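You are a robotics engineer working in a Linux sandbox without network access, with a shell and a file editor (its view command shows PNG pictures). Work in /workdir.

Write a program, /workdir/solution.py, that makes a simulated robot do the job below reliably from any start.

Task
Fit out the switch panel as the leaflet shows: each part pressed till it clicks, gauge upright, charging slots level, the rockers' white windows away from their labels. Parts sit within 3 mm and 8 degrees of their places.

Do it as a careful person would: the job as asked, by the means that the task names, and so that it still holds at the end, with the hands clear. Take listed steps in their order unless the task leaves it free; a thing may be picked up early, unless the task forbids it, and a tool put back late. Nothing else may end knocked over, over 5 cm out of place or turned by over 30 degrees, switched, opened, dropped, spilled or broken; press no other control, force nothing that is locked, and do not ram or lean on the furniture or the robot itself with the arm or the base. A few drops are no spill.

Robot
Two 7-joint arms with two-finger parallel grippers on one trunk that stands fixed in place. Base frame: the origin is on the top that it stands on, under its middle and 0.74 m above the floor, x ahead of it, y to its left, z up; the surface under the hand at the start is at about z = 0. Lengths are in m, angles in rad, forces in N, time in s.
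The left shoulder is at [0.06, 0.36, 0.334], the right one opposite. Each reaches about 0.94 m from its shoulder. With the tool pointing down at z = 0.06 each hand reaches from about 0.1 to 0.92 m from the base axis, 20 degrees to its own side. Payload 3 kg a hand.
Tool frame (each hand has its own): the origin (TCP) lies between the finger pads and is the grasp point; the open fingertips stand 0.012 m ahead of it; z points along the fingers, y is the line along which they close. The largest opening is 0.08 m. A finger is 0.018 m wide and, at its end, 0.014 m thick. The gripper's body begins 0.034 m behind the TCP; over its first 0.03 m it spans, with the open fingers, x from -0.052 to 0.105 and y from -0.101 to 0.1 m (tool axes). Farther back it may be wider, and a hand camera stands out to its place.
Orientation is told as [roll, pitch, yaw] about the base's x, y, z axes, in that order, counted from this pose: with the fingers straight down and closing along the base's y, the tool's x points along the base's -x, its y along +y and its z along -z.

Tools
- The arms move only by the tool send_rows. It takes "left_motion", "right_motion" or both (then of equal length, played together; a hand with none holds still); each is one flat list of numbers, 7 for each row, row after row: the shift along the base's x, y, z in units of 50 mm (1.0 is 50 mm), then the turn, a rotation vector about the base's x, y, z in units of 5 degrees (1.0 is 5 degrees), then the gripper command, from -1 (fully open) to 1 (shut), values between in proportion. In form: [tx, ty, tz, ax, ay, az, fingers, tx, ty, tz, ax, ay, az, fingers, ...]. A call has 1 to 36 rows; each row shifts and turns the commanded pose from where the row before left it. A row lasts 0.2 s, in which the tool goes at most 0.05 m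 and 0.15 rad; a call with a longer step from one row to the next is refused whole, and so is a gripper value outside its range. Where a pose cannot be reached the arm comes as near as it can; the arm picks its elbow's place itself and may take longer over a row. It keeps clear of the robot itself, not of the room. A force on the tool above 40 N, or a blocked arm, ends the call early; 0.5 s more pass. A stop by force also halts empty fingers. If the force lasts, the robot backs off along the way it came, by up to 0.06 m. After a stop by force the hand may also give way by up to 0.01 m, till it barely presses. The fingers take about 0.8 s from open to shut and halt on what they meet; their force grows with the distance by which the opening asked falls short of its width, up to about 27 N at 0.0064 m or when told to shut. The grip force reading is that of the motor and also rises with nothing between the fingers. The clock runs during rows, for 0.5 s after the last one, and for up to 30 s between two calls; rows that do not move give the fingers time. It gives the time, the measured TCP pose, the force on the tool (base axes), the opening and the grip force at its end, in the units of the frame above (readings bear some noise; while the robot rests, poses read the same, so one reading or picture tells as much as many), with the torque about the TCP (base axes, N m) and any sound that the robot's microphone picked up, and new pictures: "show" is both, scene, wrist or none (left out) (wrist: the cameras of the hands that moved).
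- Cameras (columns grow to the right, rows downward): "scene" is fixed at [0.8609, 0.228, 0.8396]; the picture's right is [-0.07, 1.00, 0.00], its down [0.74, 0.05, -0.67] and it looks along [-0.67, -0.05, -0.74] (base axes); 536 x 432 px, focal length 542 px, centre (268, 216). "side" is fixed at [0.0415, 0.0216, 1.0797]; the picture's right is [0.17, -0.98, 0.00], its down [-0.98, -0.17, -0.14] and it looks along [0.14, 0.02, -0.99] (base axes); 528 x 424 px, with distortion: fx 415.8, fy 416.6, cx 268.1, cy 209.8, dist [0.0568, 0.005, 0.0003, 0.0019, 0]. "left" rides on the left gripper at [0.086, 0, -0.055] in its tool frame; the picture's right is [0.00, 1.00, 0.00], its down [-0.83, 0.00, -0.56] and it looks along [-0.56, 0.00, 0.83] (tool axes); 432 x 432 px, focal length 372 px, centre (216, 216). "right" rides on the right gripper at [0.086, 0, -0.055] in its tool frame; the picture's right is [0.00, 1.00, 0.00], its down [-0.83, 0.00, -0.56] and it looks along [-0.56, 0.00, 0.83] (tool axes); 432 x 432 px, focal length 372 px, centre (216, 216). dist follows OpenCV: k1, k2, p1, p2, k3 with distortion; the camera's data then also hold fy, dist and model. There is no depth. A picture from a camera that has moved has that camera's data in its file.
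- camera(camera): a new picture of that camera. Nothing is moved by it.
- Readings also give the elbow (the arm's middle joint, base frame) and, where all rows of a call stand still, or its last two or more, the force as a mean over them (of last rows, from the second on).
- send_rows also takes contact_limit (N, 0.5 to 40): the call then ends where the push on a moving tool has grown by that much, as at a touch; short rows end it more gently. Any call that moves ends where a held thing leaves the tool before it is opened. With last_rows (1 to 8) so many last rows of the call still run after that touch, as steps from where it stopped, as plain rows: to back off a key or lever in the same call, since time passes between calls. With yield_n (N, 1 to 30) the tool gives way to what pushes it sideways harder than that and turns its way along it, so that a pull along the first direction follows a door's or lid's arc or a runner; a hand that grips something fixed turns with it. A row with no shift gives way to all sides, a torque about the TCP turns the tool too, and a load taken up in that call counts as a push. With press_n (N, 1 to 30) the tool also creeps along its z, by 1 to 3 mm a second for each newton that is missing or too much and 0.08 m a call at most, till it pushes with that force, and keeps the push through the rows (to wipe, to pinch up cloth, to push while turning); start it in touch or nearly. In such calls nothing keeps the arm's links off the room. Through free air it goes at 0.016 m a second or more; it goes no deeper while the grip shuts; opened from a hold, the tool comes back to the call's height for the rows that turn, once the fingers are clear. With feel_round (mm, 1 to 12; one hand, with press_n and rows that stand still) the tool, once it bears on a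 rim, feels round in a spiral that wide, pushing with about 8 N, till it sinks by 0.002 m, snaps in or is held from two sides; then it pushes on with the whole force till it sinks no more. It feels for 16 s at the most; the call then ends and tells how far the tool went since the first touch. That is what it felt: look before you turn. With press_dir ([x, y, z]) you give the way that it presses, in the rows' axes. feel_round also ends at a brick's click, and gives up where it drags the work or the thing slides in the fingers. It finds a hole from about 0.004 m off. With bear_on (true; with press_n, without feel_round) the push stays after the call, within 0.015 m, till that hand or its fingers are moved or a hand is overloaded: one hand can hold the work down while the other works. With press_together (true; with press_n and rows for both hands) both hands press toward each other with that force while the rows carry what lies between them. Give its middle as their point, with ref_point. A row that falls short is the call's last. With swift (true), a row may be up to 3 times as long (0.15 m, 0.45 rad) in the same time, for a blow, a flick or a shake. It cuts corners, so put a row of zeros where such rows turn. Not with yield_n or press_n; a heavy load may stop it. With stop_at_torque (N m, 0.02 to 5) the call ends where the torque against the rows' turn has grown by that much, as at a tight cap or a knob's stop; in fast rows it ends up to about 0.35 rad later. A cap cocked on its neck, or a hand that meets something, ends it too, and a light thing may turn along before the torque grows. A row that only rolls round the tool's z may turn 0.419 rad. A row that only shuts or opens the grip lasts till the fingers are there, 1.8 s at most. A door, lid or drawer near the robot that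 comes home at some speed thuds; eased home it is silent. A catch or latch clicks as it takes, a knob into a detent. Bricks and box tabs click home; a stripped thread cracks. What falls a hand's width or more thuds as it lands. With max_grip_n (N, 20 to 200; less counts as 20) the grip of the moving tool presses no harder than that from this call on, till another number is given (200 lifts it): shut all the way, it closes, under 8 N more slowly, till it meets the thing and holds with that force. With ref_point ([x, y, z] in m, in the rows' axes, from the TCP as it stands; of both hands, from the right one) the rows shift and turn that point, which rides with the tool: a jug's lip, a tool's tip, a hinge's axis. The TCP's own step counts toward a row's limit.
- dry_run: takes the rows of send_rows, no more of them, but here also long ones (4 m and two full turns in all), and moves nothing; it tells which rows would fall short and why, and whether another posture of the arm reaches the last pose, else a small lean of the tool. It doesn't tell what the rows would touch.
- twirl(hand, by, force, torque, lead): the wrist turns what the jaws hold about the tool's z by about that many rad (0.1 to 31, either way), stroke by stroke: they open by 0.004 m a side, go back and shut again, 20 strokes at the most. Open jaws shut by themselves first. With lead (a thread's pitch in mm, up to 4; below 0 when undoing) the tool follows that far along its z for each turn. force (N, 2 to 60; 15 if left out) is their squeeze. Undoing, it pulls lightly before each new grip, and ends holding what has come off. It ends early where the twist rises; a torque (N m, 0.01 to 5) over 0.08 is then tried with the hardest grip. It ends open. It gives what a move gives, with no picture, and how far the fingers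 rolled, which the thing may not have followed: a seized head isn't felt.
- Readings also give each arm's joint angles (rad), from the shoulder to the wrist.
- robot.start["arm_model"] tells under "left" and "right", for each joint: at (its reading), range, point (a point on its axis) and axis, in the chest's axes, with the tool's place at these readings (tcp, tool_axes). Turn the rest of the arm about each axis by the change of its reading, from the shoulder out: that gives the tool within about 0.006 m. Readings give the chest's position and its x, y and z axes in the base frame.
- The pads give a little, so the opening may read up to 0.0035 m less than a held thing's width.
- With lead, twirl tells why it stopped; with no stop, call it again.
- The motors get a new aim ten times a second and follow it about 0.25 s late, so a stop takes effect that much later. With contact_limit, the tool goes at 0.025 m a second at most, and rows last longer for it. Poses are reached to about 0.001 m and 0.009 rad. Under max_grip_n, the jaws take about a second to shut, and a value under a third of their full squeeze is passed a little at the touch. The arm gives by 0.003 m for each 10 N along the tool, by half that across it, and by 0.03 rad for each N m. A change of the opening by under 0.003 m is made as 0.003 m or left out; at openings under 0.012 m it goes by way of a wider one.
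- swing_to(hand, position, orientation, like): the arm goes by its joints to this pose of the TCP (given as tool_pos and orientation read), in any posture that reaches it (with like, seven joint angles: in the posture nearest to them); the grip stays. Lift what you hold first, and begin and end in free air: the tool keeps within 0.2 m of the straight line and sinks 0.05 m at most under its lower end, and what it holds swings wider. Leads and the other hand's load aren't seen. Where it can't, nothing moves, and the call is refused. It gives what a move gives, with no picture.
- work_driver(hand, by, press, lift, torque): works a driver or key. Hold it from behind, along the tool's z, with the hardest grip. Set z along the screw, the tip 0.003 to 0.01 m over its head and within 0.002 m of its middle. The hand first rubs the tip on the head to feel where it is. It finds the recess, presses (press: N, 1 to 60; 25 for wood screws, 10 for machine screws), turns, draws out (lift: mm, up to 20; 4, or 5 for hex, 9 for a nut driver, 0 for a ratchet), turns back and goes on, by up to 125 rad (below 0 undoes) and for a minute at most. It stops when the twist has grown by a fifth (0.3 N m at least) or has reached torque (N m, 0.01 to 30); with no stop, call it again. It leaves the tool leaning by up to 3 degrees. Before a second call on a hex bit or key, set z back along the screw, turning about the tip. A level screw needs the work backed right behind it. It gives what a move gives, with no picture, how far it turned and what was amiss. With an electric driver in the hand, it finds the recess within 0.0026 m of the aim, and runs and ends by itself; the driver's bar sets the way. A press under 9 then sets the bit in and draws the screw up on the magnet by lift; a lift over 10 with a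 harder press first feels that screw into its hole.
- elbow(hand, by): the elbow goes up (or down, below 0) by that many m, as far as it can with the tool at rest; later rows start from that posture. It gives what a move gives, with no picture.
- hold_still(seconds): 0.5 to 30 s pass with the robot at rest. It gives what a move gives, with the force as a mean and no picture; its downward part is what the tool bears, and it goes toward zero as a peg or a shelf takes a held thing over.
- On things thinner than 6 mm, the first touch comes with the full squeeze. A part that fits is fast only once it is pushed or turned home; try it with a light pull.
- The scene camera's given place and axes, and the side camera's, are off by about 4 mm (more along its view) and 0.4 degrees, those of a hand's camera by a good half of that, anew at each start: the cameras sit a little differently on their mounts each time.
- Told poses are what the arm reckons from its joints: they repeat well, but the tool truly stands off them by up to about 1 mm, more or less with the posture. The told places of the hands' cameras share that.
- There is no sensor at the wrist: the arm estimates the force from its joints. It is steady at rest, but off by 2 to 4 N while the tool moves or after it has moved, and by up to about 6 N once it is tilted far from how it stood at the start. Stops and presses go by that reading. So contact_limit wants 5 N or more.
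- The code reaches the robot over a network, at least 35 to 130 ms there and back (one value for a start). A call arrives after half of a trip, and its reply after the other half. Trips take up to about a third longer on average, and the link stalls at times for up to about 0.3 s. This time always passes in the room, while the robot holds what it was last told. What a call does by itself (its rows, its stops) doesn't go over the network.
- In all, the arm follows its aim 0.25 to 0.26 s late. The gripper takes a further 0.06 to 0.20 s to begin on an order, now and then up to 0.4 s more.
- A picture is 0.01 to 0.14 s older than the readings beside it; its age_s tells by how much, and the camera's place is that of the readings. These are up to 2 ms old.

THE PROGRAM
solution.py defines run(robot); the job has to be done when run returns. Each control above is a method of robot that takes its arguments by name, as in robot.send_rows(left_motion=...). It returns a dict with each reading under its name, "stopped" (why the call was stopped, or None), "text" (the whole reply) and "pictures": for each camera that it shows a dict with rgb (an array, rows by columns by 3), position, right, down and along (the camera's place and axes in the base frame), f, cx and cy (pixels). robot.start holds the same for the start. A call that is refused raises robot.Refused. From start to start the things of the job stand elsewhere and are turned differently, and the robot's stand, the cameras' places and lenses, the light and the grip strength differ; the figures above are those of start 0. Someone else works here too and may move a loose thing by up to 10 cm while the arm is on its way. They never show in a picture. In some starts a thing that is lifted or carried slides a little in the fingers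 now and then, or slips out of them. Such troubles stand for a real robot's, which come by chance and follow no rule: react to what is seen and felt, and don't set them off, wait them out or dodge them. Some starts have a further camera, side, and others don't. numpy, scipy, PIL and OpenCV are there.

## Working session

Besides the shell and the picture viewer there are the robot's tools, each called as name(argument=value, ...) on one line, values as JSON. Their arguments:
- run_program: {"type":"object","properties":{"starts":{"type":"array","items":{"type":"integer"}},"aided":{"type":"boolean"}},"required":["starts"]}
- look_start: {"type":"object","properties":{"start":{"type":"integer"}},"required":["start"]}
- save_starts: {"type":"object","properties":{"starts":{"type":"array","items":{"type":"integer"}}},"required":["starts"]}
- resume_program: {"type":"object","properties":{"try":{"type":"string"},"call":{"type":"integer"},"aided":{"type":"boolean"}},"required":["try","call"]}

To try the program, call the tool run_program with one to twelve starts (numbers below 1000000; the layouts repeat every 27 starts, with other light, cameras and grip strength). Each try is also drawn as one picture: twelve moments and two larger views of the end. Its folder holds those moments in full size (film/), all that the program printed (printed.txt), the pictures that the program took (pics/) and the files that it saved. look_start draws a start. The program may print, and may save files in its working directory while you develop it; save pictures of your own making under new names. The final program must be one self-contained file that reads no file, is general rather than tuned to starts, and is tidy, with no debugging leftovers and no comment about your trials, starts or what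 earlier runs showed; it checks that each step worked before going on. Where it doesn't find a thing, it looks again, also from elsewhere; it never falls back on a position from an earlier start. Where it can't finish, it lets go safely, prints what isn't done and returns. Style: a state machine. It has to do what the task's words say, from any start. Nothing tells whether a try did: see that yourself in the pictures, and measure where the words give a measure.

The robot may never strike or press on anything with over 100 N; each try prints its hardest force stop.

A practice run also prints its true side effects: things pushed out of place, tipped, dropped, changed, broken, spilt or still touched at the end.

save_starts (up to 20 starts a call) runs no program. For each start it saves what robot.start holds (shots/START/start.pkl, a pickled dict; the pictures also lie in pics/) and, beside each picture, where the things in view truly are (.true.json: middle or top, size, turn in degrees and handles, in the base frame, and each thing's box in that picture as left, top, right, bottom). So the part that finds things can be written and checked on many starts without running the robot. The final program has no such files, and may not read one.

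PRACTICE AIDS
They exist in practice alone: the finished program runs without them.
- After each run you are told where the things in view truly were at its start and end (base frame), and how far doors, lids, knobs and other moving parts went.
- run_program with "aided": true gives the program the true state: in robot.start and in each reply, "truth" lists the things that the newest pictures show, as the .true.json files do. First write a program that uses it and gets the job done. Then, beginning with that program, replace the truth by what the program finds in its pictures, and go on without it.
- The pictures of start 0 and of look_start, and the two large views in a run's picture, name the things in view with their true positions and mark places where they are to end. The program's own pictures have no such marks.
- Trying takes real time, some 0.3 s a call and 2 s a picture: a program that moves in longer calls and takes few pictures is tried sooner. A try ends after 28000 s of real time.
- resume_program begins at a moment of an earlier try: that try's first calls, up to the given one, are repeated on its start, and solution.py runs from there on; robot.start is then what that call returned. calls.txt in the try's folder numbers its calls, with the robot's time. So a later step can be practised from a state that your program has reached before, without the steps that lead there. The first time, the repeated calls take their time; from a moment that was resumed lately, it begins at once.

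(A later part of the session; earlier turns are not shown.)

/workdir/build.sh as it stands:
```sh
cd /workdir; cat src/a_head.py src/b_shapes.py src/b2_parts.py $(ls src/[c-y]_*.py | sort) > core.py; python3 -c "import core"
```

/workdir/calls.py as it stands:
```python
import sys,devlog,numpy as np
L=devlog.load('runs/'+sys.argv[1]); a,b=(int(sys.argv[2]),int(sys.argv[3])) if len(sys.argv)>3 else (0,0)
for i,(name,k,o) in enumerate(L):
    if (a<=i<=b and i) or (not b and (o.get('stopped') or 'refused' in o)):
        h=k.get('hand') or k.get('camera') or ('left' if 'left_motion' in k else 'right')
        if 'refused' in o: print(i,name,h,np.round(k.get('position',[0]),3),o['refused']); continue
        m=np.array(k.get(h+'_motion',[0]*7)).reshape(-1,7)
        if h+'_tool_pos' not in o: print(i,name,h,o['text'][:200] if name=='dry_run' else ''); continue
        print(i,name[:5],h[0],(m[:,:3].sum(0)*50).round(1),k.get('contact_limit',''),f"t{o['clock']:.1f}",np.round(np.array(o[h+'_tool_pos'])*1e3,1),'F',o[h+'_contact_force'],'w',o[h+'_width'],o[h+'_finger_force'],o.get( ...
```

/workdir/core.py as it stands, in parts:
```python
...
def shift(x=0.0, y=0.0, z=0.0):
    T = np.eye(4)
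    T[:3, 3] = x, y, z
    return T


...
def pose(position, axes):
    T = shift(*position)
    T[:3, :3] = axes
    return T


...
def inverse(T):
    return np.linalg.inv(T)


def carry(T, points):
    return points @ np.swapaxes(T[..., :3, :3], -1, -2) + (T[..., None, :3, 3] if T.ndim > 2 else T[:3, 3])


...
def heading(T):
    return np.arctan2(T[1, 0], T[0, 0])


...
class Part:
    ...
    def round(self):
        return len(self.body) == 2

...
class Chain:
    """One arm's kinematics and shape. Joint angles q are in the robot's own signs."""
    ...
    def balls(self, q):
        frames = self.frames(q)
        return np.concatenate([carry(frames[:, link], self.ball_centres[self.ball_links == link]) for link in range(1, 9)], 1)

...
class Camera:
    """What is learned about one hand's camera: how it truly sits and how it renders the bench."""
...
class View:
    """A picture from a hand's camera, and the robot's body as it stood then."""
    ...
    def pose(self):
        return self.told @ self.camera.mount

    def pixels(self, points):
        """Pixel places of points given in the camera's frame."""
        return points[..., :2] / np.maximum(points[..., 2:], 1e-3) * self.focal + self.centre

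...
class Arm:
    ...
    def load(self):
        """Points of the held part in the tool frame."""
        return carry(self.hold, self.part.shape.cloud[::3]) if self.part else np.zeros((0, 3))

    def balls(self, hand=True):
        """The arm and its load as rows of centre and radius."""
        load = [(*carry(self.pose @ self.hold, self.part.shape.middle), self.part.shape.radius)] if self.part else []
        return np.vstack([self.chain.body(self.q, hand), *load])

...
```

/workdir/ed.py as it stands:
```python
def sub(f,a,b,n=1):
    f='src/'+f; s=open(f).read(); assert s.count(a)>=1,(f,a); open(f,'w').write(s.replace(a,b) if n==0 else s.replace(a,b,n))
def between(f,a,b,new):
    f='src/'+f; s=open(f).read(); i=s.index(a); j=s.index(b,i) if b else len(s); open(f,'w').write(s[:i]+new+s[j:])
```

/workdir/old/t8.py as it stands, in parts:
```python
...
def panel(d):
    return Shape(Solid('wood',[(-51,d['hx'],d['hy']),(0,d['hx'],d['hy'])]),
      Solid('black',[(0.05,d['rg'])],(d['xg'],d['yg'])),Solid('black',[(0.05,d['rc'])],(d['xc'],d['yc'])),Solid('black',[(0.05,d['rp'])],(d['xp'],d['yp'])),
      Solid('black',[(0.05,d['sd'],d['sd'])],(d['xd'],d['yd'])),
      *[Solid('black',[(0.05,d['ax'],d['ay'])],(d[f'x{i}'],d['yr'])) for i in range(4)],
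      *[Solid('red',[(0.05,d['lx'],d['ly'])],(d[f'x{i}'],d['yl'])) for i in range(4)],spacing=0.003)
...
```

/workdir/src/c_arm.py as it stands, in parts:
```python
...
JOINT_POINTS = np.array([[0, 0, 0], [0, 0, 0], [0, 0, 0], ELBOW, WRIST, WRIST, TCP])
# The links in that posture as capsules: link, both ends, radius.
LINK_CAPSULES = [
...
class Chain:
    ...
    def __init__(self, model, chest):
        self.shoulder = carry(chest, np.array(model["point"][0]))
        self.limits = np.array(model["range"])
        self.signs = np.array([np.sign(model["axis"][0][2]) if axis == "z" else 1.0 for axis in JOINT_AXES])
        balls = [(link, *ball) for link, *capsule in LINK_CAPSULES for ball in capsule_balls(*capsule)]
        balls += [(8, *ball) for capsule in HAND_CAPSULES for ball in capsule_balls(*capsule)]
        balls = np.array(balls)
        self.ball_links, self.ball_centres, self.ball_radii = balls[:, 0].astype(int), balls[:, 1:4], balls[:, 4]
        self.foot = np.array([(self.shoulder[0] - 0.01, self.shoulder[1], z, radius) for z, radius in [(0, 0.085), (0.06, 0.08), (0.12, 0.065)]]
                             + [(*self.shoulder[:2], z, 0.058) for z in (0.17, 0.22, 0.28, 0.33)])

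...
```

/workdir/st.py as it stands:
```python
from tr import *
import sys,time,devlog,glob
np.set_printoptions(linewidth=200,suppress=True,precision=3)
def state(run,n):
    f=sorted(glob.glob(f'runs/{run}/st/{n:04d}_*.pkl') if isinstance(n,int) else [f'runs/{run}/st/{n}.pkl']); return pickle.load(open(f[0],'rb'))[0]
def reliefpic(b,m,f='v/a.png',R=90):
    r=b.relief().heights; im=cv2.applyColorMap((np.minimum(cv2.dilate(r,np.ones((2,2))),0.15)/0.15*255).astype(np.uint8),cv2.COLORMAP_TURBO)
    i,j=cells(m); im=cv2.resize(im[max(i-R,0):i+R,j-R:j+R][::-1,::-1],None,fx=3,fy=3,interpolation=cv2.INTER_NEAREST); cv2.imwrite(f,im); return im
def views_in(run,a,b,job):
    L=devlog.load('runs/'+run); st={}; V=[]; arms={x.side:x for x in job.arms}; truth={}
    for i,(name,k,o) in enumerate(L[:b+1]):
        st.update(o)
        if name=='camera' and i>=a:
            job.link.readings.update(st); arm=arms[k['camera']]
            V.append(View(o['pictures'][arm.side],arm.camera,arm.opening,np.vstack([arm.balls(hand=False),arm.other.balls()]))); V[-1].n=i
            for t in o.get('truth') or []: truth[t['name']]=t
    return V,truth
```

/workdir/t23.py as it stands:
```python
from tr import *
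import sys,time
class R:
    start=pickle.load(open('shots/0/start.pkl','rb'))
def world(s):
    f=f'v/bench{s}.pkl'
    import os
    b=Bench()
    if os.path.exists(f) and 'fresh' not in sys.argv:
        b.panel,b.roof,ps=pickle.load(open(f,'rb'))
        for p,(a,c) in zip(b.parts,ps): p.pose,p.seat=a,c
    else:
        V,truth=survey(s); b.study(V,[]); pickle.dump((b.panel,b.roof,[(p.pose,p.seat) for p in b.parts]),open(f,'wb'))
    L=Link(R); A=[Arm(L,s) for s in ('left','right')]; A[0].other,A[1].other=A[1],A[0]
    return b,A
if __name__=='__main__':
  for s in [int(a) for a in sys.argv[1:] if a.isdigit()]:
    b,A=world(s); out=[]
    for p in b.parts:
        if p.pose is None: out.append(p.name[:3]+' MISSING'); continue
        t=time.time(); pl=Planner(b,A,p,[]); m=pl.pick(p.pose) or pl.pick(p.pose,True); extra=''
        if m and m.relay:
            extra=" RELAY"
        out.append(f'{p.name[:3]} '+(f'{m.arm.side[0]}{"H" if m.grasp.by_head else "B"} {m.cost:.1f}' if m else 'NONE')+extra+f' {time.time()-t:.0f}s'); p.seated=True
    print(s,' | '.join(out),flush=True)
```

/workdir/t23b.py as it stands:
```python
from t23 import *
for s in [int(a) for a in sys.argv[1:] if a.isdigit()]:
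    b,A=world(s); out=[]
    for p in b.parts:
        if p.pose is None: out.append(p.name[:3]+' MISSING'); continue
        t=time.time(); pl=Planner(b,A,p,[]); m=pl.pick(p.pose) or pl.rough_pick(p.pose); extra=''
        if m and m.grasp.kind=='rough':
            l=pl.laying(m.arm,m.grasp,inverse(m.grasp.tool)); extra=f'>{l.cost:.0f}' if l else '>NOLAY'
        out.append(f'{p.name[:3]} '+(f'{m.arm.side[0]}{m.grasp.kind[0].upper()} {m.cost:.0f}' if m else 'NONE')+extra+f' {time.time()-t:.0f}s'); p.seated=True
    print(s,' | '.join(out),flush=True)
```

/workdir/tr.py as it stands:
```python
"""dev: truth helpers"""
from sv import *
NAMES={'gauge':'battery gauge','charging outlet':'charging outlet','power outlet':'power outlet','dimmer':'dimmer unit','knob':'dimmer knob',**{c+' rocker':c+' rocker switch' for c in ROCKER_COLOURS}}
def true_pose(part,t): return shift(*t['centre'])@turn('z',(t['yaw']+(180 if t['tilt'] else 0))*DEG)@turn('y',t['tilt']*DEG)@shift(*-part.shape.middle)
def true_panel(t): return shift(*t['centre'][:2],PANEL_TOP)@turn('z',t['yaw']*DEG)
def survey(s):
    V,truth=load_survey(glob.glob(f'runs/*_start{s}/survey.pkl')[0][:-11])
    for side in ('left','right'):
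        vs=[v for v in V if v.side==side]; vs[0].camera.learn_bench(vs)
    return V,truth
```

```bash
cd /workdir && export OPENBLAS_NUM_THREADS=1; ls runs/019_start37/film runs/019_start33/film | head -30; cat > t54.py <<'EOF'
from st import *
import core
ims=[]
for s in (0,):
  st=pickle.load(open(f'shots/{s}/start.pkl','rb'))
  for cam in ('side','scene'):
    pic=st['pictures'][cam]; v=View(pic,Camera(),0.08); im=cv2.resize(v.rgb[:,:,::-1].astype(np.uint8),None,fx=1.3,fy=1.3)
    for side in('left','right'):
        ch=Chain(st['arm_model'][side],shift(0,0,0.334)); q=np.array(st[side+'_joint angles']); B=ch.balls(q)[0]; print(side,ch.signs)
        for b,r,l in zip(B,ch.ball_radii,ch.ball_links):
            if l<=5:
                c=carry(inverse(v.pose),b); u=v.pixels(c); cv2.circle(im,tuple((u*1.3).astype(int).tolist()),int(1.3*r/c[2]*v.focal[0]),[(0,0,0),(255,0,0),(0,200,0),(255,0,255),(0,200,255),(0,0,255)][l],1)
    ims.append(im[:550])
cv2.imwrite('v/a.png',np.hstack(ims))
EOF
python3 t54.py
```

```text
runs/019_start33/film:
00_0s.png
01_36s.png
02_72s.png
03_124s.png
04_177s.png
05_246s.png
06_357s.png
07_493s.png
08_677s.png
09_794s.png
10_929s.png
11_1038s.png

runs/019_start37/film:
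00_0s.png
01_13s.png
02_25s.png
03_37s.png
04_49s.png
05_60s.png
06_77s.png
07_90s.png
08_100s.png
09_116s.png
10_132s.png
11_140s.png
left [-1.  1. -1.  1. -1.  1. -1.]
right [1. 1. 1. 1. 1. 1. 1.]
left [-1.  1. -1.  1. -1.  1. -1.]
right [1. 1. 1. 1. 1. 1. 1.]
```

View /workdir/v/a.png

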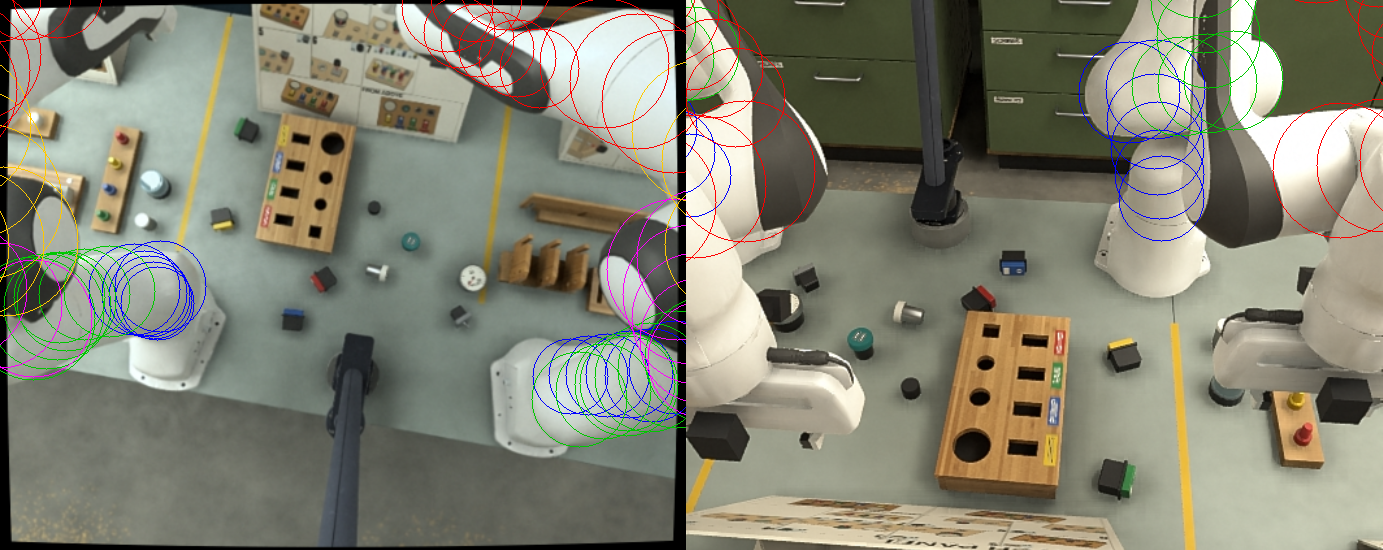

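```bash
cd /workdir && export OPENBLAS_NUM_THREADS=1; python3 - <<'EOF'
from ed import *
sub('c_arm.py',"balls[:, 0].astype(int), balls[:, 1:4], balls[:, 4]","balls[:, 0].astype(int), balls[:, 1:4] * [1, self.signs[0], 1], balls[:, 4]")
sub('c_arm.py',"# The links in that posture as capsules: link, both ends, radius.","# The right arm's links in that posture as capsules: link, both ends, radius. The left arm is its mirror image.")
EOF
sh build.sh; python3 calls.py 019_start35 218 245 | cut -c1-170; ls runs/019_start35/fit | tail -22 | tr '\n' ' '; python3 - <<'EOF'
import cv2,numpy as np,glob
f=sorted(glob.glob('/workdir/runs/019_start35/fit/*hand_over_dim.jpg')); 
a=cv2.imread(f[0]); b=cv2.imread(f[1]); cv2.imwrite('/workdir/v/a.png',cv2.resize(np.vstack([a[250:],b[250:]]),None,fx=0.75,fy=0.75))
EOF
```

```text
218 camera left 
219 send_ l [0. 0. 0.]  t385.2 [323.9 -80.4  82.7] F [-0.7, 0.9, -0.8] w 0.0398 0.1  
220 send_ l [  1.1   1.3 -20.4]  t386.3 [325.3 -79.5  61.5] F [-1.3, 0.2, -0.9] w 0.0398 0.0  
221 send_ l [  0.   0. -40.] 10 t388.7 [324.8 -79.   21.5] F [-0.8, 1.6, -1.3] w 0.0398 0.1  
222 send_ l [0. 0. 0.]  t390.1 [324.8 -79.   21.6] F [-0.8, 1.6, -1.1] w 0.0235 26.2  
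223 send_ l [ 0.  0. 90.]  t391.9 [324.8 -79.  111.8] F [-0.4, 0.2, -2.8] w 0.0235 26.5  
224 swing l [0 0 0]  t394.4 [356.1 -45.5 167.6] F [-0.6, -0.2, -1.5] w 0.0235 26.0  
225 swing l [0 0 0]  t396.5 [382.9  -3.9 221.1] F [-1.2, 0.3, 0.3] w 0.0235 25.9  
226 swing l [0 0 0]  t398.6 [400.7  42.4 270.7] F [-0.7, -0.5, 0.2] w 0.0235 26.3  
227 swing l [0 0 0]  t400.6 [410.4  91.5 318.4] F [0.6, -0.2, 0.8] w 0.0235 26.3  
228 dry_run left every row is in reach
229 send_ l [ -0.  -73.2 -68.1]  t402.6 [410.   17.5 250.2] F [-0.3, -1.4, 0.2] w 0.0235 26.3  
230 send_ r [0. 0. 0.]  t404.7 [ 213.6 -754.1  503.3] F [-0.7, 2.1, -1.9] w 0.0483 0.0  
231 swing r [0 0 0]  t407.6 [ 468.  -489.7  448.7] F [0.0, 0.4, -0.1] w 0.0483 0.0  
232 swing r [0 0 0]  t410.4 [ 409.6 -127.5  373.5] F [1.8, -0.9, -0.7] w 0.0483 0.0  
233 dry_run right every row is in reach
234 send_ r [ -0.   73.2 -68.1]  t412.3 [410.2 -55.2 304.5] F [0.7, -0.5, -0.1] w 0.0483 0.1  
235 camera left 
236 camera right 
237 send_ r [0. 0. 0.]  t415.1 [410.2 -55.3 304.8] F [0.6, -0.3, 0.2] w 0.0483 0.0  
238 send_ r [  0.7  19.9 -19.2]  t416.3 [410.6 -34.7 286.2] F [2.2, -0.5, -0.5] w 0.0483 0.1  
239 camera left 
240 camera right 
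241 send_ r [ -0.9  24.8 -24.5] 10 t419.9 [409.4 -10.3 262.2] F [1.3, -1.0, -0.7] w 0.0483 0.0  
242 send_ r [0. 0. 0.]  t421.5 [410.3 -10.  262.1] F [1.1, 0.5, 1.1] w 0.0334 25.8  
243 send_ l [0. 0. 0.]  t422.9 [409.8  17.8 250.5] F [0.3, -1.2, 0.2] w 0.0393 0.1  
244 send_ l [ 0.  73.2 68.1]  t424.9 [410.1  91.2 318.1] F [-0.9, 0.0, 0.9] w 0.0393 0.0  
245 send_ r [   0.2 -118.   111.8]  t427.5 [ 410.  -128.1  373.3] F [1.0, 0.4, -1.8] w 0.0334 25.9  
0125_check_pan.jpg 0132_inspect_pow.jpg 0148_hand_over_pow.jpg 0152_hand_over_pow.jpg 0166_sight_pan.jpg 0166_sight_pow.jpg 0169_align_pan.jpg 0169_align_pow.jpg 0171_align_pan.jpg 0171_align_pow.jpg 0181_check_pan.jpg 0181_check_pow.jpg 0190_inspect_dim.jpg 0218_inspect_dim.jpg 0236_hand_over_dim.jpg 0240_hand_over_dim.jpg 0254_sight_dim.jpg 0262_sight_dim.jpg 0270_sight_dim.jpg 0291_inspect_dim.jpg 0300_inspect_dim.jpg 0309_inspect_dim.jpg 
```

View /workdir/v/a.png

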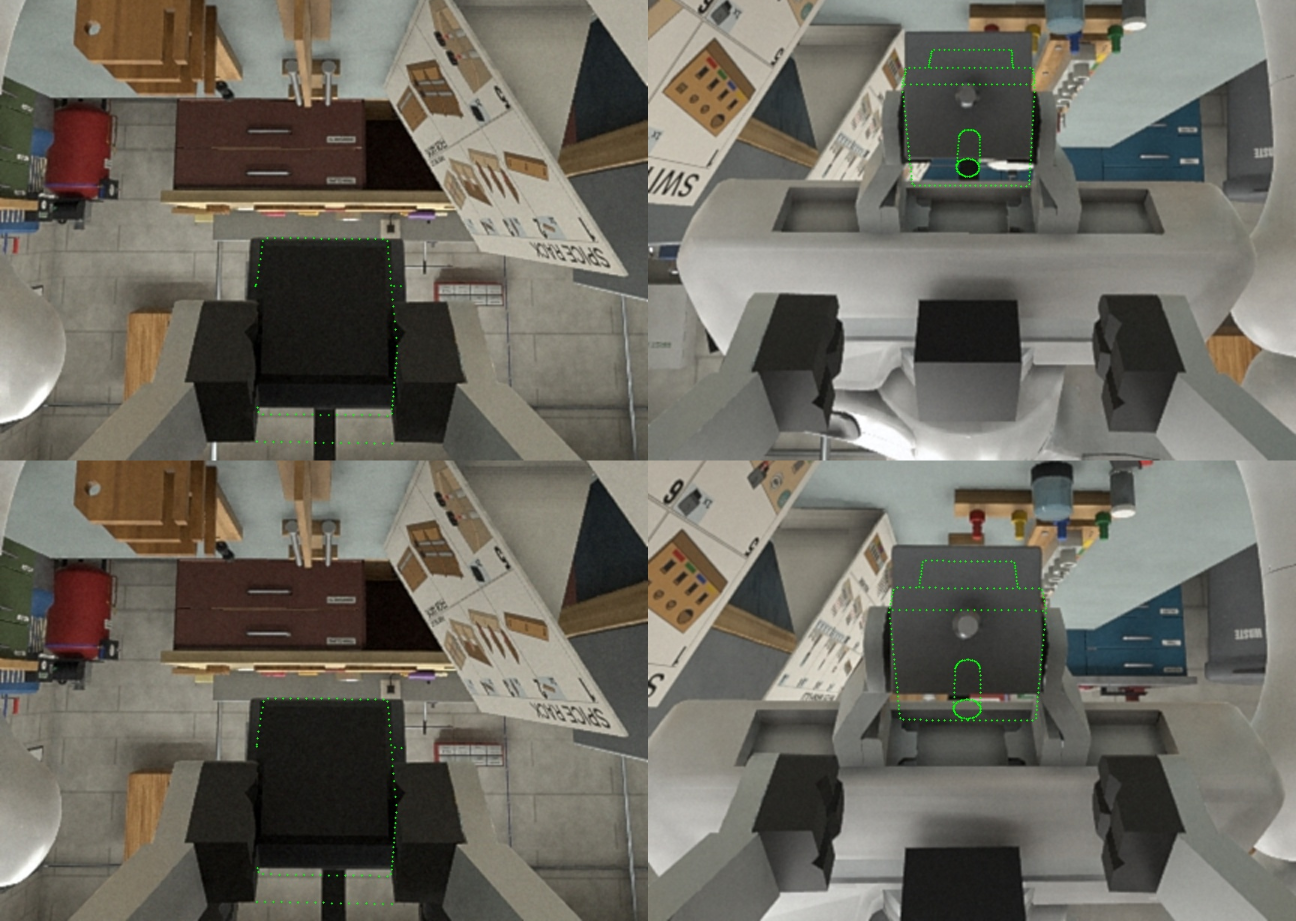

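```bash
cd /workdir && export OPENBLAS_NUM_THREADS=1; cat > t55.py <<'EOF'
"""odd fits in traces"""
import glob,re,sys,numpy as np
for f in sorted(sum([glob.glob(f'runs/{p}*/trace.txt') for p in sys.argv[1:]],[])):
    state=''
    for l in open(f):
        if l[0].isdigit(): state=' '.join(l.split()[::2][:2]); continue
        m=re.match(r'\s+fit (.{5,6}) m ([\d.]+) moved \[(.*?)\] \[(.*?)\] truth-err \[(.*?)\] tilt (\d+)/(\d+)',l)
        if not m: continue
        mv,rot,err=[np.array(m[i].split(),float) for i in (3,4,5)]; held=state.split()[1] in('hand_over','sight','align') and m[1]!='panel'
        if np.linalg.norm(err)>4.5 or abs(int(m[6])-int(m[7]))>4 or float(m[2])<0.5 or held and (abs(rot).max()>6 or abs(mv).max()>5):
            print(f[5:16],state,m[1],m[2],mv,rot,'err',err,m[6],m[7])
EOF
python3 t55.py 016 019; python3 calls.py 019_start35 292 294 | cut -c1-170;python3 calls.py 019_start35 301 303 | cut -c1-170; for s in 33 36; do python3 calls.py 019_start$s | grep -v "swing_to" | cut -c1-150 | grep "^[0-9]* send_ . .* 10 t"; done
```

```text
016_start28 412 hand_over green  0.78 [-0.2  1.9 -1.1] [-0.3  7.  -0. ] err [-2.1 -2.3  0.3] 54 53
016_start31 82 check gauge 0.72 [-0.1 -1.2 -1. ] [-0.   0.2  0. ] err [-2.5  0.9 -4.1] 0 0
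016_start31 163 hand_over chargi 0.94 [ 4.3  0.6 -3.9] [0.2 0.3 0.1] err [ 0.6  5.7 -0.3] 41 41
016_start31 163 hand_over chargi 0.90 [-0.4 -0.3  0.3] [ 0.1 -0.1 -0.4] err [ 0.4  5.2 -0.3] 41 41
016_start31 192 check chargi 0.82 [-0.  -0.9 -0.1] [-0.2 -0.3  0.1] err [-2.9 -0.  -3.6] 0 0
016_start31 228 hand_over power  0.85 [ 5.   0.5 -3.3] [-0.2  1.4  0.7] err [ 0.8  4.7 -0.5] 42 41
016_start31 228 hand_over power  0.78 [-0.  -0.1 -0.5] [-0.  -0.5 -0.1] err [ 0.7  4.7 -0.1] 42 41
016_start31 242 sight power  0.78 [ 0.9  0.  -0.2] [ 0.   0.2 -0. ] err [ 0.4  3.4 -3. ] 0 1
016_start31 245 align power  0.79 [ 0.1 -0.  -0.1] [-0.   0.2 -0. ] err [-0.1  4.2 -2.4] 0 1
016_start31 256 check power  0.71 [-1.  -0.   0.1] [0.3 1.7 0. ] err [ 0.3  4.4 -3.9] 2 0
016_start31 267 check power  0.66 [-0.8 -0.  -0.8] [-0.2  0.6 -0. ] err [ 0.1  4.1 -3.8] 1 0
016_start31 321 hand_over dimmer 0.83 [ 4.9  0.3 -3.8] [-0.   3.9  0.1] err [ 0.4  5.5 -0.5] 51 50
016_start31 346 inspect dimmer 0.46 [ 0.3  0.7 -0.2] [ 0.  -0.1  3.3] err [0.5 0.4 0.2] 77 76
016_start33 355 align panel 0.84 [0.3 0.8 2.2] [-0.1  3.3 -0. ] err [1.4 2.1 6.7] 3 0
016_start33 355 align panel 0.86 [1.  0.2 1.4] [-0.1  3.2  0. ] err [1.4 2.  5.6] 3 0
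016_start47 414 hand_over green  0.64 [-3.1 -0.2  3.1] [-1.9  9.4 -0.4] err [-0.1  1.2  2.8] 50 59
016_start47 414 hand_over green  0.69 [-8.9  0.9  5.8] [-1.5 19.2  0.4] err [-1.   7.   2.1] 60 59
016_start47 414 hand_over green  0.66 [ 0.8 -1.6  0.3] [0.2 0.2 0.4] err [0.7 6.8 1.1] 60 59
016_start47 428 sight green  0.70 [ 3.8 -0.5  2.6] [-0.2 -1.9 -0.5] err [-5.2 -0.   6.4] 2 5
016_start47 431 align green  0.64 [ 1.1 -0.2 -1.1] [-0.1  0.3 -0.2] err [-5.7 -0.1  7.1] 1 8
016_start47 431 align green  0.65 [ 1.5 -0.3 -1.3] [-0.1  0.1 -0.2] err [-5.9 -0.2  7.4] 0 8
016_start47 431 align green  0.67 [ 0.2 -0.1 -0.2] [-0.4 -0.6  0.1] err [-6.5  0.2  7.2] 1 7
016_start47 439 sight green  0.56 [-1.5  0.2  1.1] [-0.1  1.4  0.2] err [-5.8  0.1  6.4] 1 8
016_start47 439 sight green  0.56 [-1.5  0.2  1.2] [-0.1  1.5  0.2] err [-5.7  0.1  6.4] 1 8
016_start47 442 align green  0.58 [ 0.6 -0.  -0.7] [-0.1 -0.6 -0.1] err [-6.   0.6  7.5] 1 6
016_start47 442 align green  0.61 [-3.4  0.2  0.5] [-0.2  3.9 -0.2] err [-4.2  0.8  6.1] 4 6
016_start47 442 align green  0.66 [-1.9 -0.2  1. ] [ 0.3  8.1 -0.1] err [-6.7  0.1  4.8] 8 3
016_start47 442 align green  0.58 [-0.2  0.1  0.3] [ 0.1 -1.   0.3] err [-6.9  0.2  3.7] 1 5
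016_start47 442 align green  0.71 [-1.8  0.8  2.6] [-0.3 -6.3  0.1] err [-2.6  1.   1.6] 6 5
016_start47 539 hand_over yellow 0.72 [0.8 0.6 0.5] [ 0.1 -5.7  0.2] err [-0.9  0.5  0.3] 47 52
016_start47 539 hand_over yellow 0.68 [ 0.5  0.5 -0.2] [ 0.3 -0.3  0.4] err [-1.1  0.1  0.1] 47 52
019_start32 176 align power  0.67 [-2.1 -0.2  2.2] [0.1 1.2 0. ] err [-3.2 -0.9 -3.1] 1 1
019_start32 176 align power  0.69 [-0.1 -0.1  0.1] [ 0. -0.  0.] err [-3.7 -1.4 -2.8] 0 1
019_start32 182 align power  0.69 [-0.1 -0.1  0. ] [-0. -0.  0.] err [-3.6 -1.3 -2.5] 1 1
019_start32 188 align power  0.73 [-0.2 -0.3 -0.2] [ 0.1 -0.  -0. ] err [-3.9 -1.  -2.4] 0 1
019_start32 378 hand_over red ro 0.66 [ 2.2  0.5 -1.7] [ 0.1 -6.  -0.4] err [-0.8 -2.3  1.3] 29 35
019_start32 474 check red ro 0.73 [ 0.1 -0.4 -0.3] [-4.6 -2.1 -0.4] err [-0.8 -1.  -0.8] 5 0
019_start32 487 inspect green  0.05 [ 0.4 -1.  -0. ] [-0.  -0.   2.8] err [93.9  8.8  0.3] 85 84
019_start32 622 inspect green  0.70 [ 1.1 -0.7 -0. ] [0.1 0.3 1. ] err [ 2.249e+02 -2.024e+02  2.000e-01] 84 84
019_start32 837 inspect green  0.88 [ 0.3  0.2 -0.8] [-0.   0.1 -0.1] err [ 329.9 -148.8   -0.5] 84 84
019_start32 852 hand_over green  0.56 [-2.5 -0.6  1.6] [-0.2 -0.6  0.1] err [ 403.7 -206.8  256.2] 47 84
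019_start32 852 hand_over green  0.59 [0.  0.1 0.3] [-0.2 -0.1 -0.5] err [ 403.4 -206.5  256. ] 46 84
019_start32 869 sight green  0.80 [-3.  -0.6  5. ] [0.3 0.5 0.1] err [ 313.9 -370.3   89.7] 1 84
019_start32 872 align green  0.89 [ 0.9  0.1 -0.8] [ 0.2 -1.3 -0.1] err [ 310.9 -368.7   65.4] 1 84
019_start32 885 check green  0.54 [ 0.8 -0.3 -1.1] [ 0.1 -0.2  0.1] err [ 311.  -369.7   32.2] 0 84
019_start32 901 check green  0.52 [ 0.8  0.1 -1. ] [ 0.3 -0.3  0.1] err [ 310.8 -369.1   32.4] 0 84
019_start32 913 check green  0.58 [ 0.8 -0.1 -0.9] [-0.4  0.   0. ] err [ 311.  -369.5   32.3] 0 84
019_start33 510 hand_over blue r 0.66 [ 3.1 -0.2 -1.2] [ 0.2 -5.6  0.3] err [ 0.  -1.6  1. ] 35 41
019_start33 510 hand_over blue r 0.63 [-2.5  0.2  1.4] [0.5 6.1 0.6] err [-0.1  1.4  0.3] 41 41
019_start34 1028 hand_over yellow 0.86 [ 0.3  0.2 -0.2] [0.1 0.5 0.3] err [-1.  -0.8 -0.3] 51 46
019_start34 1056 align yellow 0.79 [ 0.6 -0.5  2.9] [  1.2 -11.7   0.2] err [ 0.1 -4.  -2.4] 12 4
019_start35 234 hand_over dimmer 0.49 [ 3.4 -1.2  2.5] [-1.5 -2.1 -1.4] err [-0.6  3.8  6.6] 45 77
019_start35 234 hand_over dimmer 0.47 [ 0.  -0.2  0.1] [-0.3 -0.6 -0.2] err [-0.7  3.7  6.6] 45 77
019_start35 253 sight dimmer 0.38 [-0.9 -0.4  3. ] [0.5 5.9 0. ] err [ 6.5 -0.3 -0.5] 6 32
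019_start35 261 sight dimmer 0.38 [8.7 0.2 4.3] [  0.1 -16.2   0.1] err [-3.7 -0.  -2. ] 16 32
019_start35 269 sight dimmer 0.45 [14.2 -0.8  4.7] [ -0.2 -23.7  -0.3] err [-0.4 -0.9  0.6] 24 35
019_start36 375 sight dimmer 0.82 [1.  0.7 4.4] [-0.4  7.4 -0.5] err [ 1.  -1.1 -0.7] 8 7
019_start36 725 hand_over green  0.65 [ 1.8  0.9 -0.3] [-0.4 -8.6 -0.7] err [1.3 1.4 1.4] 38 47
019_start36 725 hand_over green  0.75 [-3.7 -0.6  2.2] [-0.2  6.4 -0.5] err [ 0.8 -3.   0.9] 45 47
019_start36 796 hand_over blue r 0.70 [ 1.  -0.5  3.7] [ 0.4 14.1 -0.5] err [ 1.4 -0.7  0. ] 61 61
019_start38 154 hand_over power  0.70 [-1.6 -1.1  0.9] [ 0.2 -5.2  0.3] err [-1.2 -3.1  2.7] 42 47
019_start38 238 hand_over dimmer 0.61 [-0.2  0.2  0.5] [-0.2 -1.5  0.1] err [-1.5 -1.2  1.5] 40 46
019_start38 379 align red ro 0.71 [ 0.8  0.2 -0.1] [-0.1 -1.8 -0.2] err [-3.7 -1.9  1.9] 2 1
019_start38 514 hand_over green  0.62 [ 0.6 -1.1  1.7] [-0.2 -3.3  0.1] err [-0.9 -1.4  1. ] 38 45
019_start38 514 hand_over green  0.58 [-0.2 -0.2  0.6] [ 0.1 -1.7  0.3] err [-1.2 -1.9  1.1] 36 45
019_start38 533 sight green  0.80 [ 0.8  1.  -0.1] [ 0.2 -8.5  0.1] err [1.8 0.9 1.6] 8 9
019_start38 558 inspect blue r 0.05 [-1.1 -3.9 -0. ] [ 0.   0.  -0.6] err [-11.4  51.3   0.3] 84 84
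019_start38 669 hand_over blue r 0.79 [ 1.8 -0.6 -0.1] [  0.6 -11.4   0.2] err [-1.1  1.3  1.8] 29 41
019_start38 669 hand_over blue r 0.68 [ 0.3 -0.3  0. ] [-0.6 -1.1 -0.7] err [-1.1  1.5  1.8] 28 41
019_start38 685 sight blue r 0.80 [ 2.8  1.8 -1.1] [  0.2 -10.9   0.1] err [-4.2 -2.   0.9] 11 12
019_start38 688 align blue r 0.82 [0.1 0.2 0.1] [0.2 1.1 0.3] err [-4.3 -2.   0.2] 2 1
019_start38 688 align blue r 0.78 [-0.2  0.   0. ] [ 0.1  0.  -0. ] err [-4.4 -1.8  0.9] 1 2
019_start38 760 hand_over yellow 0.73 [ 0.6 -0.5 -1.9] [0.1 6.1 0.2] err [-0.6  1.4  0.9] 59 58
292 send_ l [0. 0. 0.]  t501.6 [333.9 -70.4  83.3] F [-1.2, -0.3, -0.6] w 0.0324 0.2  
293 send_ l [ -1.3   0.2 -20.7]  t502.8 [332.3 -70.2  61.8] F [0.0, 0.1, -0.1] w 0.0324 0.1  
294 send_ l [  0.   0. -40.] 10 t504.9 [333.4 -71.6  43. ] F [-1.5, -1.5, 0.0] w 0.0324 0.0  stopped in row 2 (left hand): the force on the tool changed by as much
301 send_ l [0. 0. 0.]  t513.5 [332.5 -70.1  82.3] F [-0.6, -0.9, -0.4] w 0.0324 0.1  
302 send_ l [  0.6  -1.1 -20.4]  t514.7 [333.5 -71.7  61.7] F [-1.1, -0.3, -0.8] w 0.0324 0.0  
303 send_ l [  0.   0. -40.] 10 t516.8 [334.4 -72.3  44.1] F [-1.3, -1.4, 0.3] w 0.0324 0.4  stopped in row 2 (left hand): the force on the tool changed by as much
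253 send_ r [  0.   0. -40.] 10 t443.4 [382.1 221.2  42.8] F [0.2, -2.1, 0.5] w 0.0326 0.0  stopped in row 2 (right hand): the force on the tool chang
329 send_ r [  0.   0. -40.] 10 t559.2 [ 435.8 -206.4   41.9] F [-0.9, 1.2, -0.2] w 0.0325 0.0  stopped in row 2 (right hand): the force on the tool c
```

```bash
cd /workdir && export OPENBLAS_NUM_THREADS=1; awk '/green rocker/{f=1} f' runs/019_start32/trace.txt | grep -v "fit panel" | cut -c1-150 | head -48; python3 - <<'EOF'
import cv2,numpy as np,glob
d='/workdir/runs/019_start32/'
fs=[glob.glob(d+f'fit/{n}*gre.jpg')[0] for n in ('0488','0623','0838')]+[sorted(glob.glob(d+'fit/*check_gre.jpg'))[-1]]
cv2.imwrite('/workdir/v/a.png',np.hstack([cv2.resize(cv2.imread(f),(400,400)) for f in fs]))
EOF
```

```text
476 t=692/1027 approach [green rocker] right rough 2.8
487 t=719/1046 inspect [green rocker]
      fit green  m 0.05 moved [ 0.4 -1.  -0. ] [-0.  -0.   2.8] truth-err [93.9  8.8  0.3] tilt 85/84 yaw -120/63.0
   !! the green rocker is not where it was
488 t=719/1047 recover [green rocker]
489 t=721/1048 survey [green rocker]
553 t=824/1144 choose [green rocker]
   !! there is no room to pick the green rocker
553 t=824/1144 recover [green rocker]
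553 t=824/1144 survey [green rocker]
616 t=933/1249 choose [green rocker]
616 t=933/1250 approach [green rocker] left rough 0.7
622 t=962/1266 inspect [green rocker]
      fit green  m 0.70 moved [ 1.1 -0.7 -0. ] [0.1 0.3 1. ] truth-err [ 2.249e+02 -2.024e+02  2.000e-01] tilt 84/84 yaw -33/63.0
623 t=962/1268 pick [green rocker] left rough 1.2
628 t=974/1276 decide [green rocker]
628 t=974/1276 lay_down [green rocker]
639 t=987/1289 choose [green rocker]
   !! the green rocker is not in sight
639 t=987/1289 recover [green rocker]
639 t=987/1289 survey [green rocker]
703 t=1088/1378 choose [green rocker]
   !! there is no room to pick the green rocker
703 t=1088/1379 recover [green rocker]
703 t=1088/1379 survey [green rocker]
764 t=1195/1477 choose [green rocker]
   !! there is no room to pick the green rocker
764 t=1195/1477 recover [green rocker]
764 t=1195/1477 survey [green rocker]
830 t=1312/1590 choose [green rocker]
830 t=1312/1594 approach [green rocker] right body 12.1
837 t=1350/1616 inspect [green rocker]
      fit green  m 0.88 moved [ 0.3  0.2 -0.8] [-0.   0.1 -0.1] truth-err [ 329.9 -148.8   -0.5] tilt 84/84 yaw -1/63.0
838 t=1350/1618 pick [green rocker] right body 12.1
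843 t=1360/1626 decide [green rocker]
843 t=1360/1626 hold_out [green rocker] left head 1.4
852 t=1374/1643 hand_over [green rocker]
      fit green  m 0.56 moved [-2.5 -0.6  1.6] [-0.2 -0.6  0.1] truth-err [ 403.7 -206.8  256.2] tilt 47/84 yaw -90/63.0
      fit green  m 0.59 moved [0.  0.1 0.3] [-0.2 -0.1 -0.5] truth-err [ 403.4 -206.5  256. ] tilt 46/84 yaw -89/63.0
863 t=1388/1659 decide [green rocker]
863 t=1388/1659 carry_to_seat [green rocker] left head 0.5
869 t=1401/1671 sight [green rocker]
      fit green  m 0.80 moved [-3.  -0.6  5. ] [0.3 0.5 0.1] truth-err [ 313.9 -370.3   89.7] tilt 1/84 yaw -1/63.0
872 t=1404/1675 align [green rocker]
      fit green  m 0.89 moved [ 0.9  0.1 -0.8] [ 0.2 -1.3 -0.1] truth-err [ 310.9 -368.7   65.4] tilt 1/84 yaw -1/63.0
873 t=1404/1677 lower [green rocker]
874 t=1407/1680 press [green rocker]
885 t=1418/1693 check [green rocker]
```

View /workdir/v/a.png

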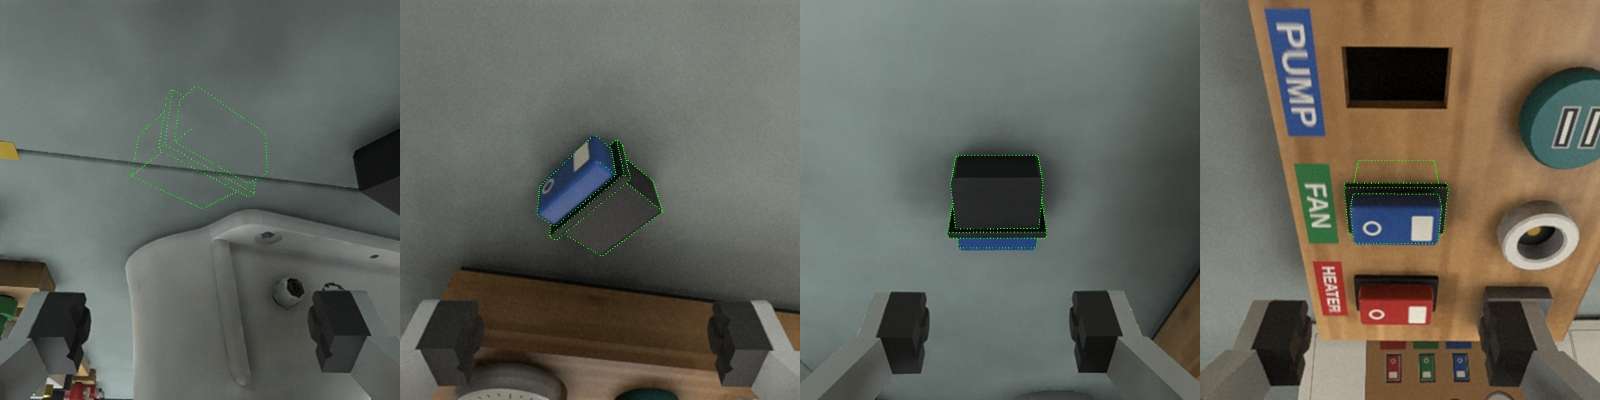

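```bash
cd /workdir && export OPENBLAS_NUM_THREADS=1; (python3 t23b.py 27 29 31 33 35 37 39 41 43 45 47 49 51 > v/o1.txt 2>&1 & python3 t23b.py 28 30 32 34 36 38 40 42 44 46 48 50 53 > v/o2.txt 2>&1; wait); cat v/o1.txt v/o2.txt | sort -n | python3 -c "
import sys,re
for l in sys.stdin:
    s,rest=l.split(' ',1); P=[p.strip() for p in rest.split('|')]
    bad=[p for p in P if 'NO' in p or 'MISS' in p or max(map(int,re.findall(r'[ >](\d+)[ >]',p)))>21 or (p.split()[1][1]=='R' and int(re.findall(r' (\d+)>',p)[0])>7)]
    print(s,bad)
"; cat t30.py
```

```text
27 []
28 []
29 ['gau NONE 1s', 'kno lR 12>NOLAY 1s']
30 ['gau rR 12>NOLAY 16s', 'dim rB 22 1s']
31 []
32 []
33 []
34 ['gau lR 9>5 5s']
35 ['dim rR 11>13 2s', 'red rR 11>12 2s']
36 []
37 ['gau NONE 3s']
38 []
39 []
40 []
41 ['dim NONE 1s']
42 ['dim lR 9>16 2s']
43 ['pow lR 8>12 6s', 'dim lR 11>15 2s']
44 ['gre rR 9>14 2s', 'yel rR 12>19 8s']
45 ['kno NONE 1s']
46 []
47 []
48 []
49 []
50 []
51 ['pow lR 8>15 7s']
53 ['gau rR 15>5 14s']
from t23 import *
# close crops round hard parts, two nearest views + relief
ims=[]
for a in sys.argv[1:]:
    s,n=a.split(':'); s=int(s); b,A=world(s); V,truth=survey(s); p=next(p for p in b.parts if p.name.startswith(n)); m=carry(p.pose,p.shape.middle)
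    for v in views_of(m-[0,0,0.02],V,b.panel,2):
        u=v.project(m); ims.append(cv2.resize(cv2.getRectSubPix(bgr(v),(260,260),tuple(map(float,u))),(400,400))); cv2.circle(ims[-1],(200,200),30,(0,0,255),1)
    r=b.relief().heights; im=cv2.applyColorMap((np.minimum(cv2.dilate(r,np.ones((2,2))),0.15)/0.15*255).astype(np.uint8),cv2.COLORMAP_TURBO)
    for k,t in truth.items():
        if 'size' in t and t['centre'][2]+t['size'][2]/2>0.045 and k not in NAMES.values():
            c=carry(shift(*t['centre'])@turn('z',t['yaw']*DEG),np.array([[1,1,0],[1,-1,0],[-1,-1,0],[-1,1,0]])*np.array(t['size'])/2)
            cv2.polylines(im,[np.column_stack(cells(c)[::-1]).astype(np.int32)],True,(255,255,255),1)
            if np.linalg.norm(np.array(t['centre'][:2])-m[:2])<0.25: print(s,k,t['centre'],t['size'],t['yaw'])
    for c in (0.06,0.36),(0.06,-0.36),(0,0): cv2.circle(im,tuple(map(int,cells(np.array(c))[::-1])),25 if c[1] else 15,(255,255,255),1)
    i,j=cells(m); ims.append(cv2.resize(im[i-66:i+67,j-66:j+67][::-1,::-1],(400,400),interpolation=cv2.INTER_NEAREST)); cv2.putText(ims[-1],a,(5,20),0,0.7,(255,255,255),2)
    while len(ims)%3: ims.append(np.zeros_like(ims[0]))
grid(ims,3,'v/a.png')
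```

```bash
cd /workdir && export OPENBLAS_NUM_THREADS=1; python3 t30.py 29:gau 29:kno 30:gau 41:dim 45:kno; python3 - <<'EOF'
import cv2,numpy as np
im=cv2.imread('/workdir/v/a.png'); h=im.shape[0]//5
rows=[np.hstack([im[i*h:(i+1)*h,:400],im[i*h:(i+1)*h,800:]]) for i in range(5)]; rows.append(np.zeros_like(rows[0]))
cv2.imwrite('/workdir/v/a.png',np.vstack([np.hstack(rows[i:i+2]) for i in (0,2,4)]))
EOF
python3 - <<'EOF'
import sys; sys.path.insert(0,'/workdir')
import os; os.chdir('/workdir')
from t23 import *
for s,n in (29,'gau'),(29,'kno'),(30,'gau'),(37,'gau'),(41,'dim'),(45,'kno'):
    b,A=world(s); p=next(p for p in b.parts if p.name.startswith(n)); print(s,n,p.pose[:3,3].round(3),'panel',b.panel[:2,3].round(3),round(heading(b.panel)/DEG))
EOF
```

```text
29 rack upright [0.267, -0.48, 0.058] [0.009, 0.082, 0.101] -90.0
29 switch panel [0.277, -0.089, 0.026] [0.26, 0.15, 0.051] -90.0
30 switch panel [0.278, -0.324, 0.026] [0.26, 0.15, 0.051] -90.0
30 rack upright [0.267, -0.678, 0.058] [0.009, 0.082, 0.101] -90.0
41 rack upright [0.267, -0.482, 0.058] [0.009, 0.082, 0.101] -90.0
45 rack back board [0.39, -0.495, 0.049] [0.236, 0.007, 0.085] -90.0
45 rack upright [0.267, -0.482, 0.058] [0.009, 0.082, 0.101] -90.0
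29 gau [ 0.198 -0.355  0.028] panel [ 0.278 -0.09 ] -90
29 kno [ 0.099 -0.23   0.   ] panel [ 0.278 -0.09 ] -90
30 gau [ 0.119 -0.497  0.028] panel [ 0.277 -0.324] -90
37 gau [ 0.23  -0.398  0.028] panel [ 0.286 -0.167] -80
41 dim [ 0.184 -0.307  0.017] panel [ 0.27  -0.014] -90
45 kno [ 0.237 -0.321  0.   ] panel [ 0.199 -0.031] 2
```

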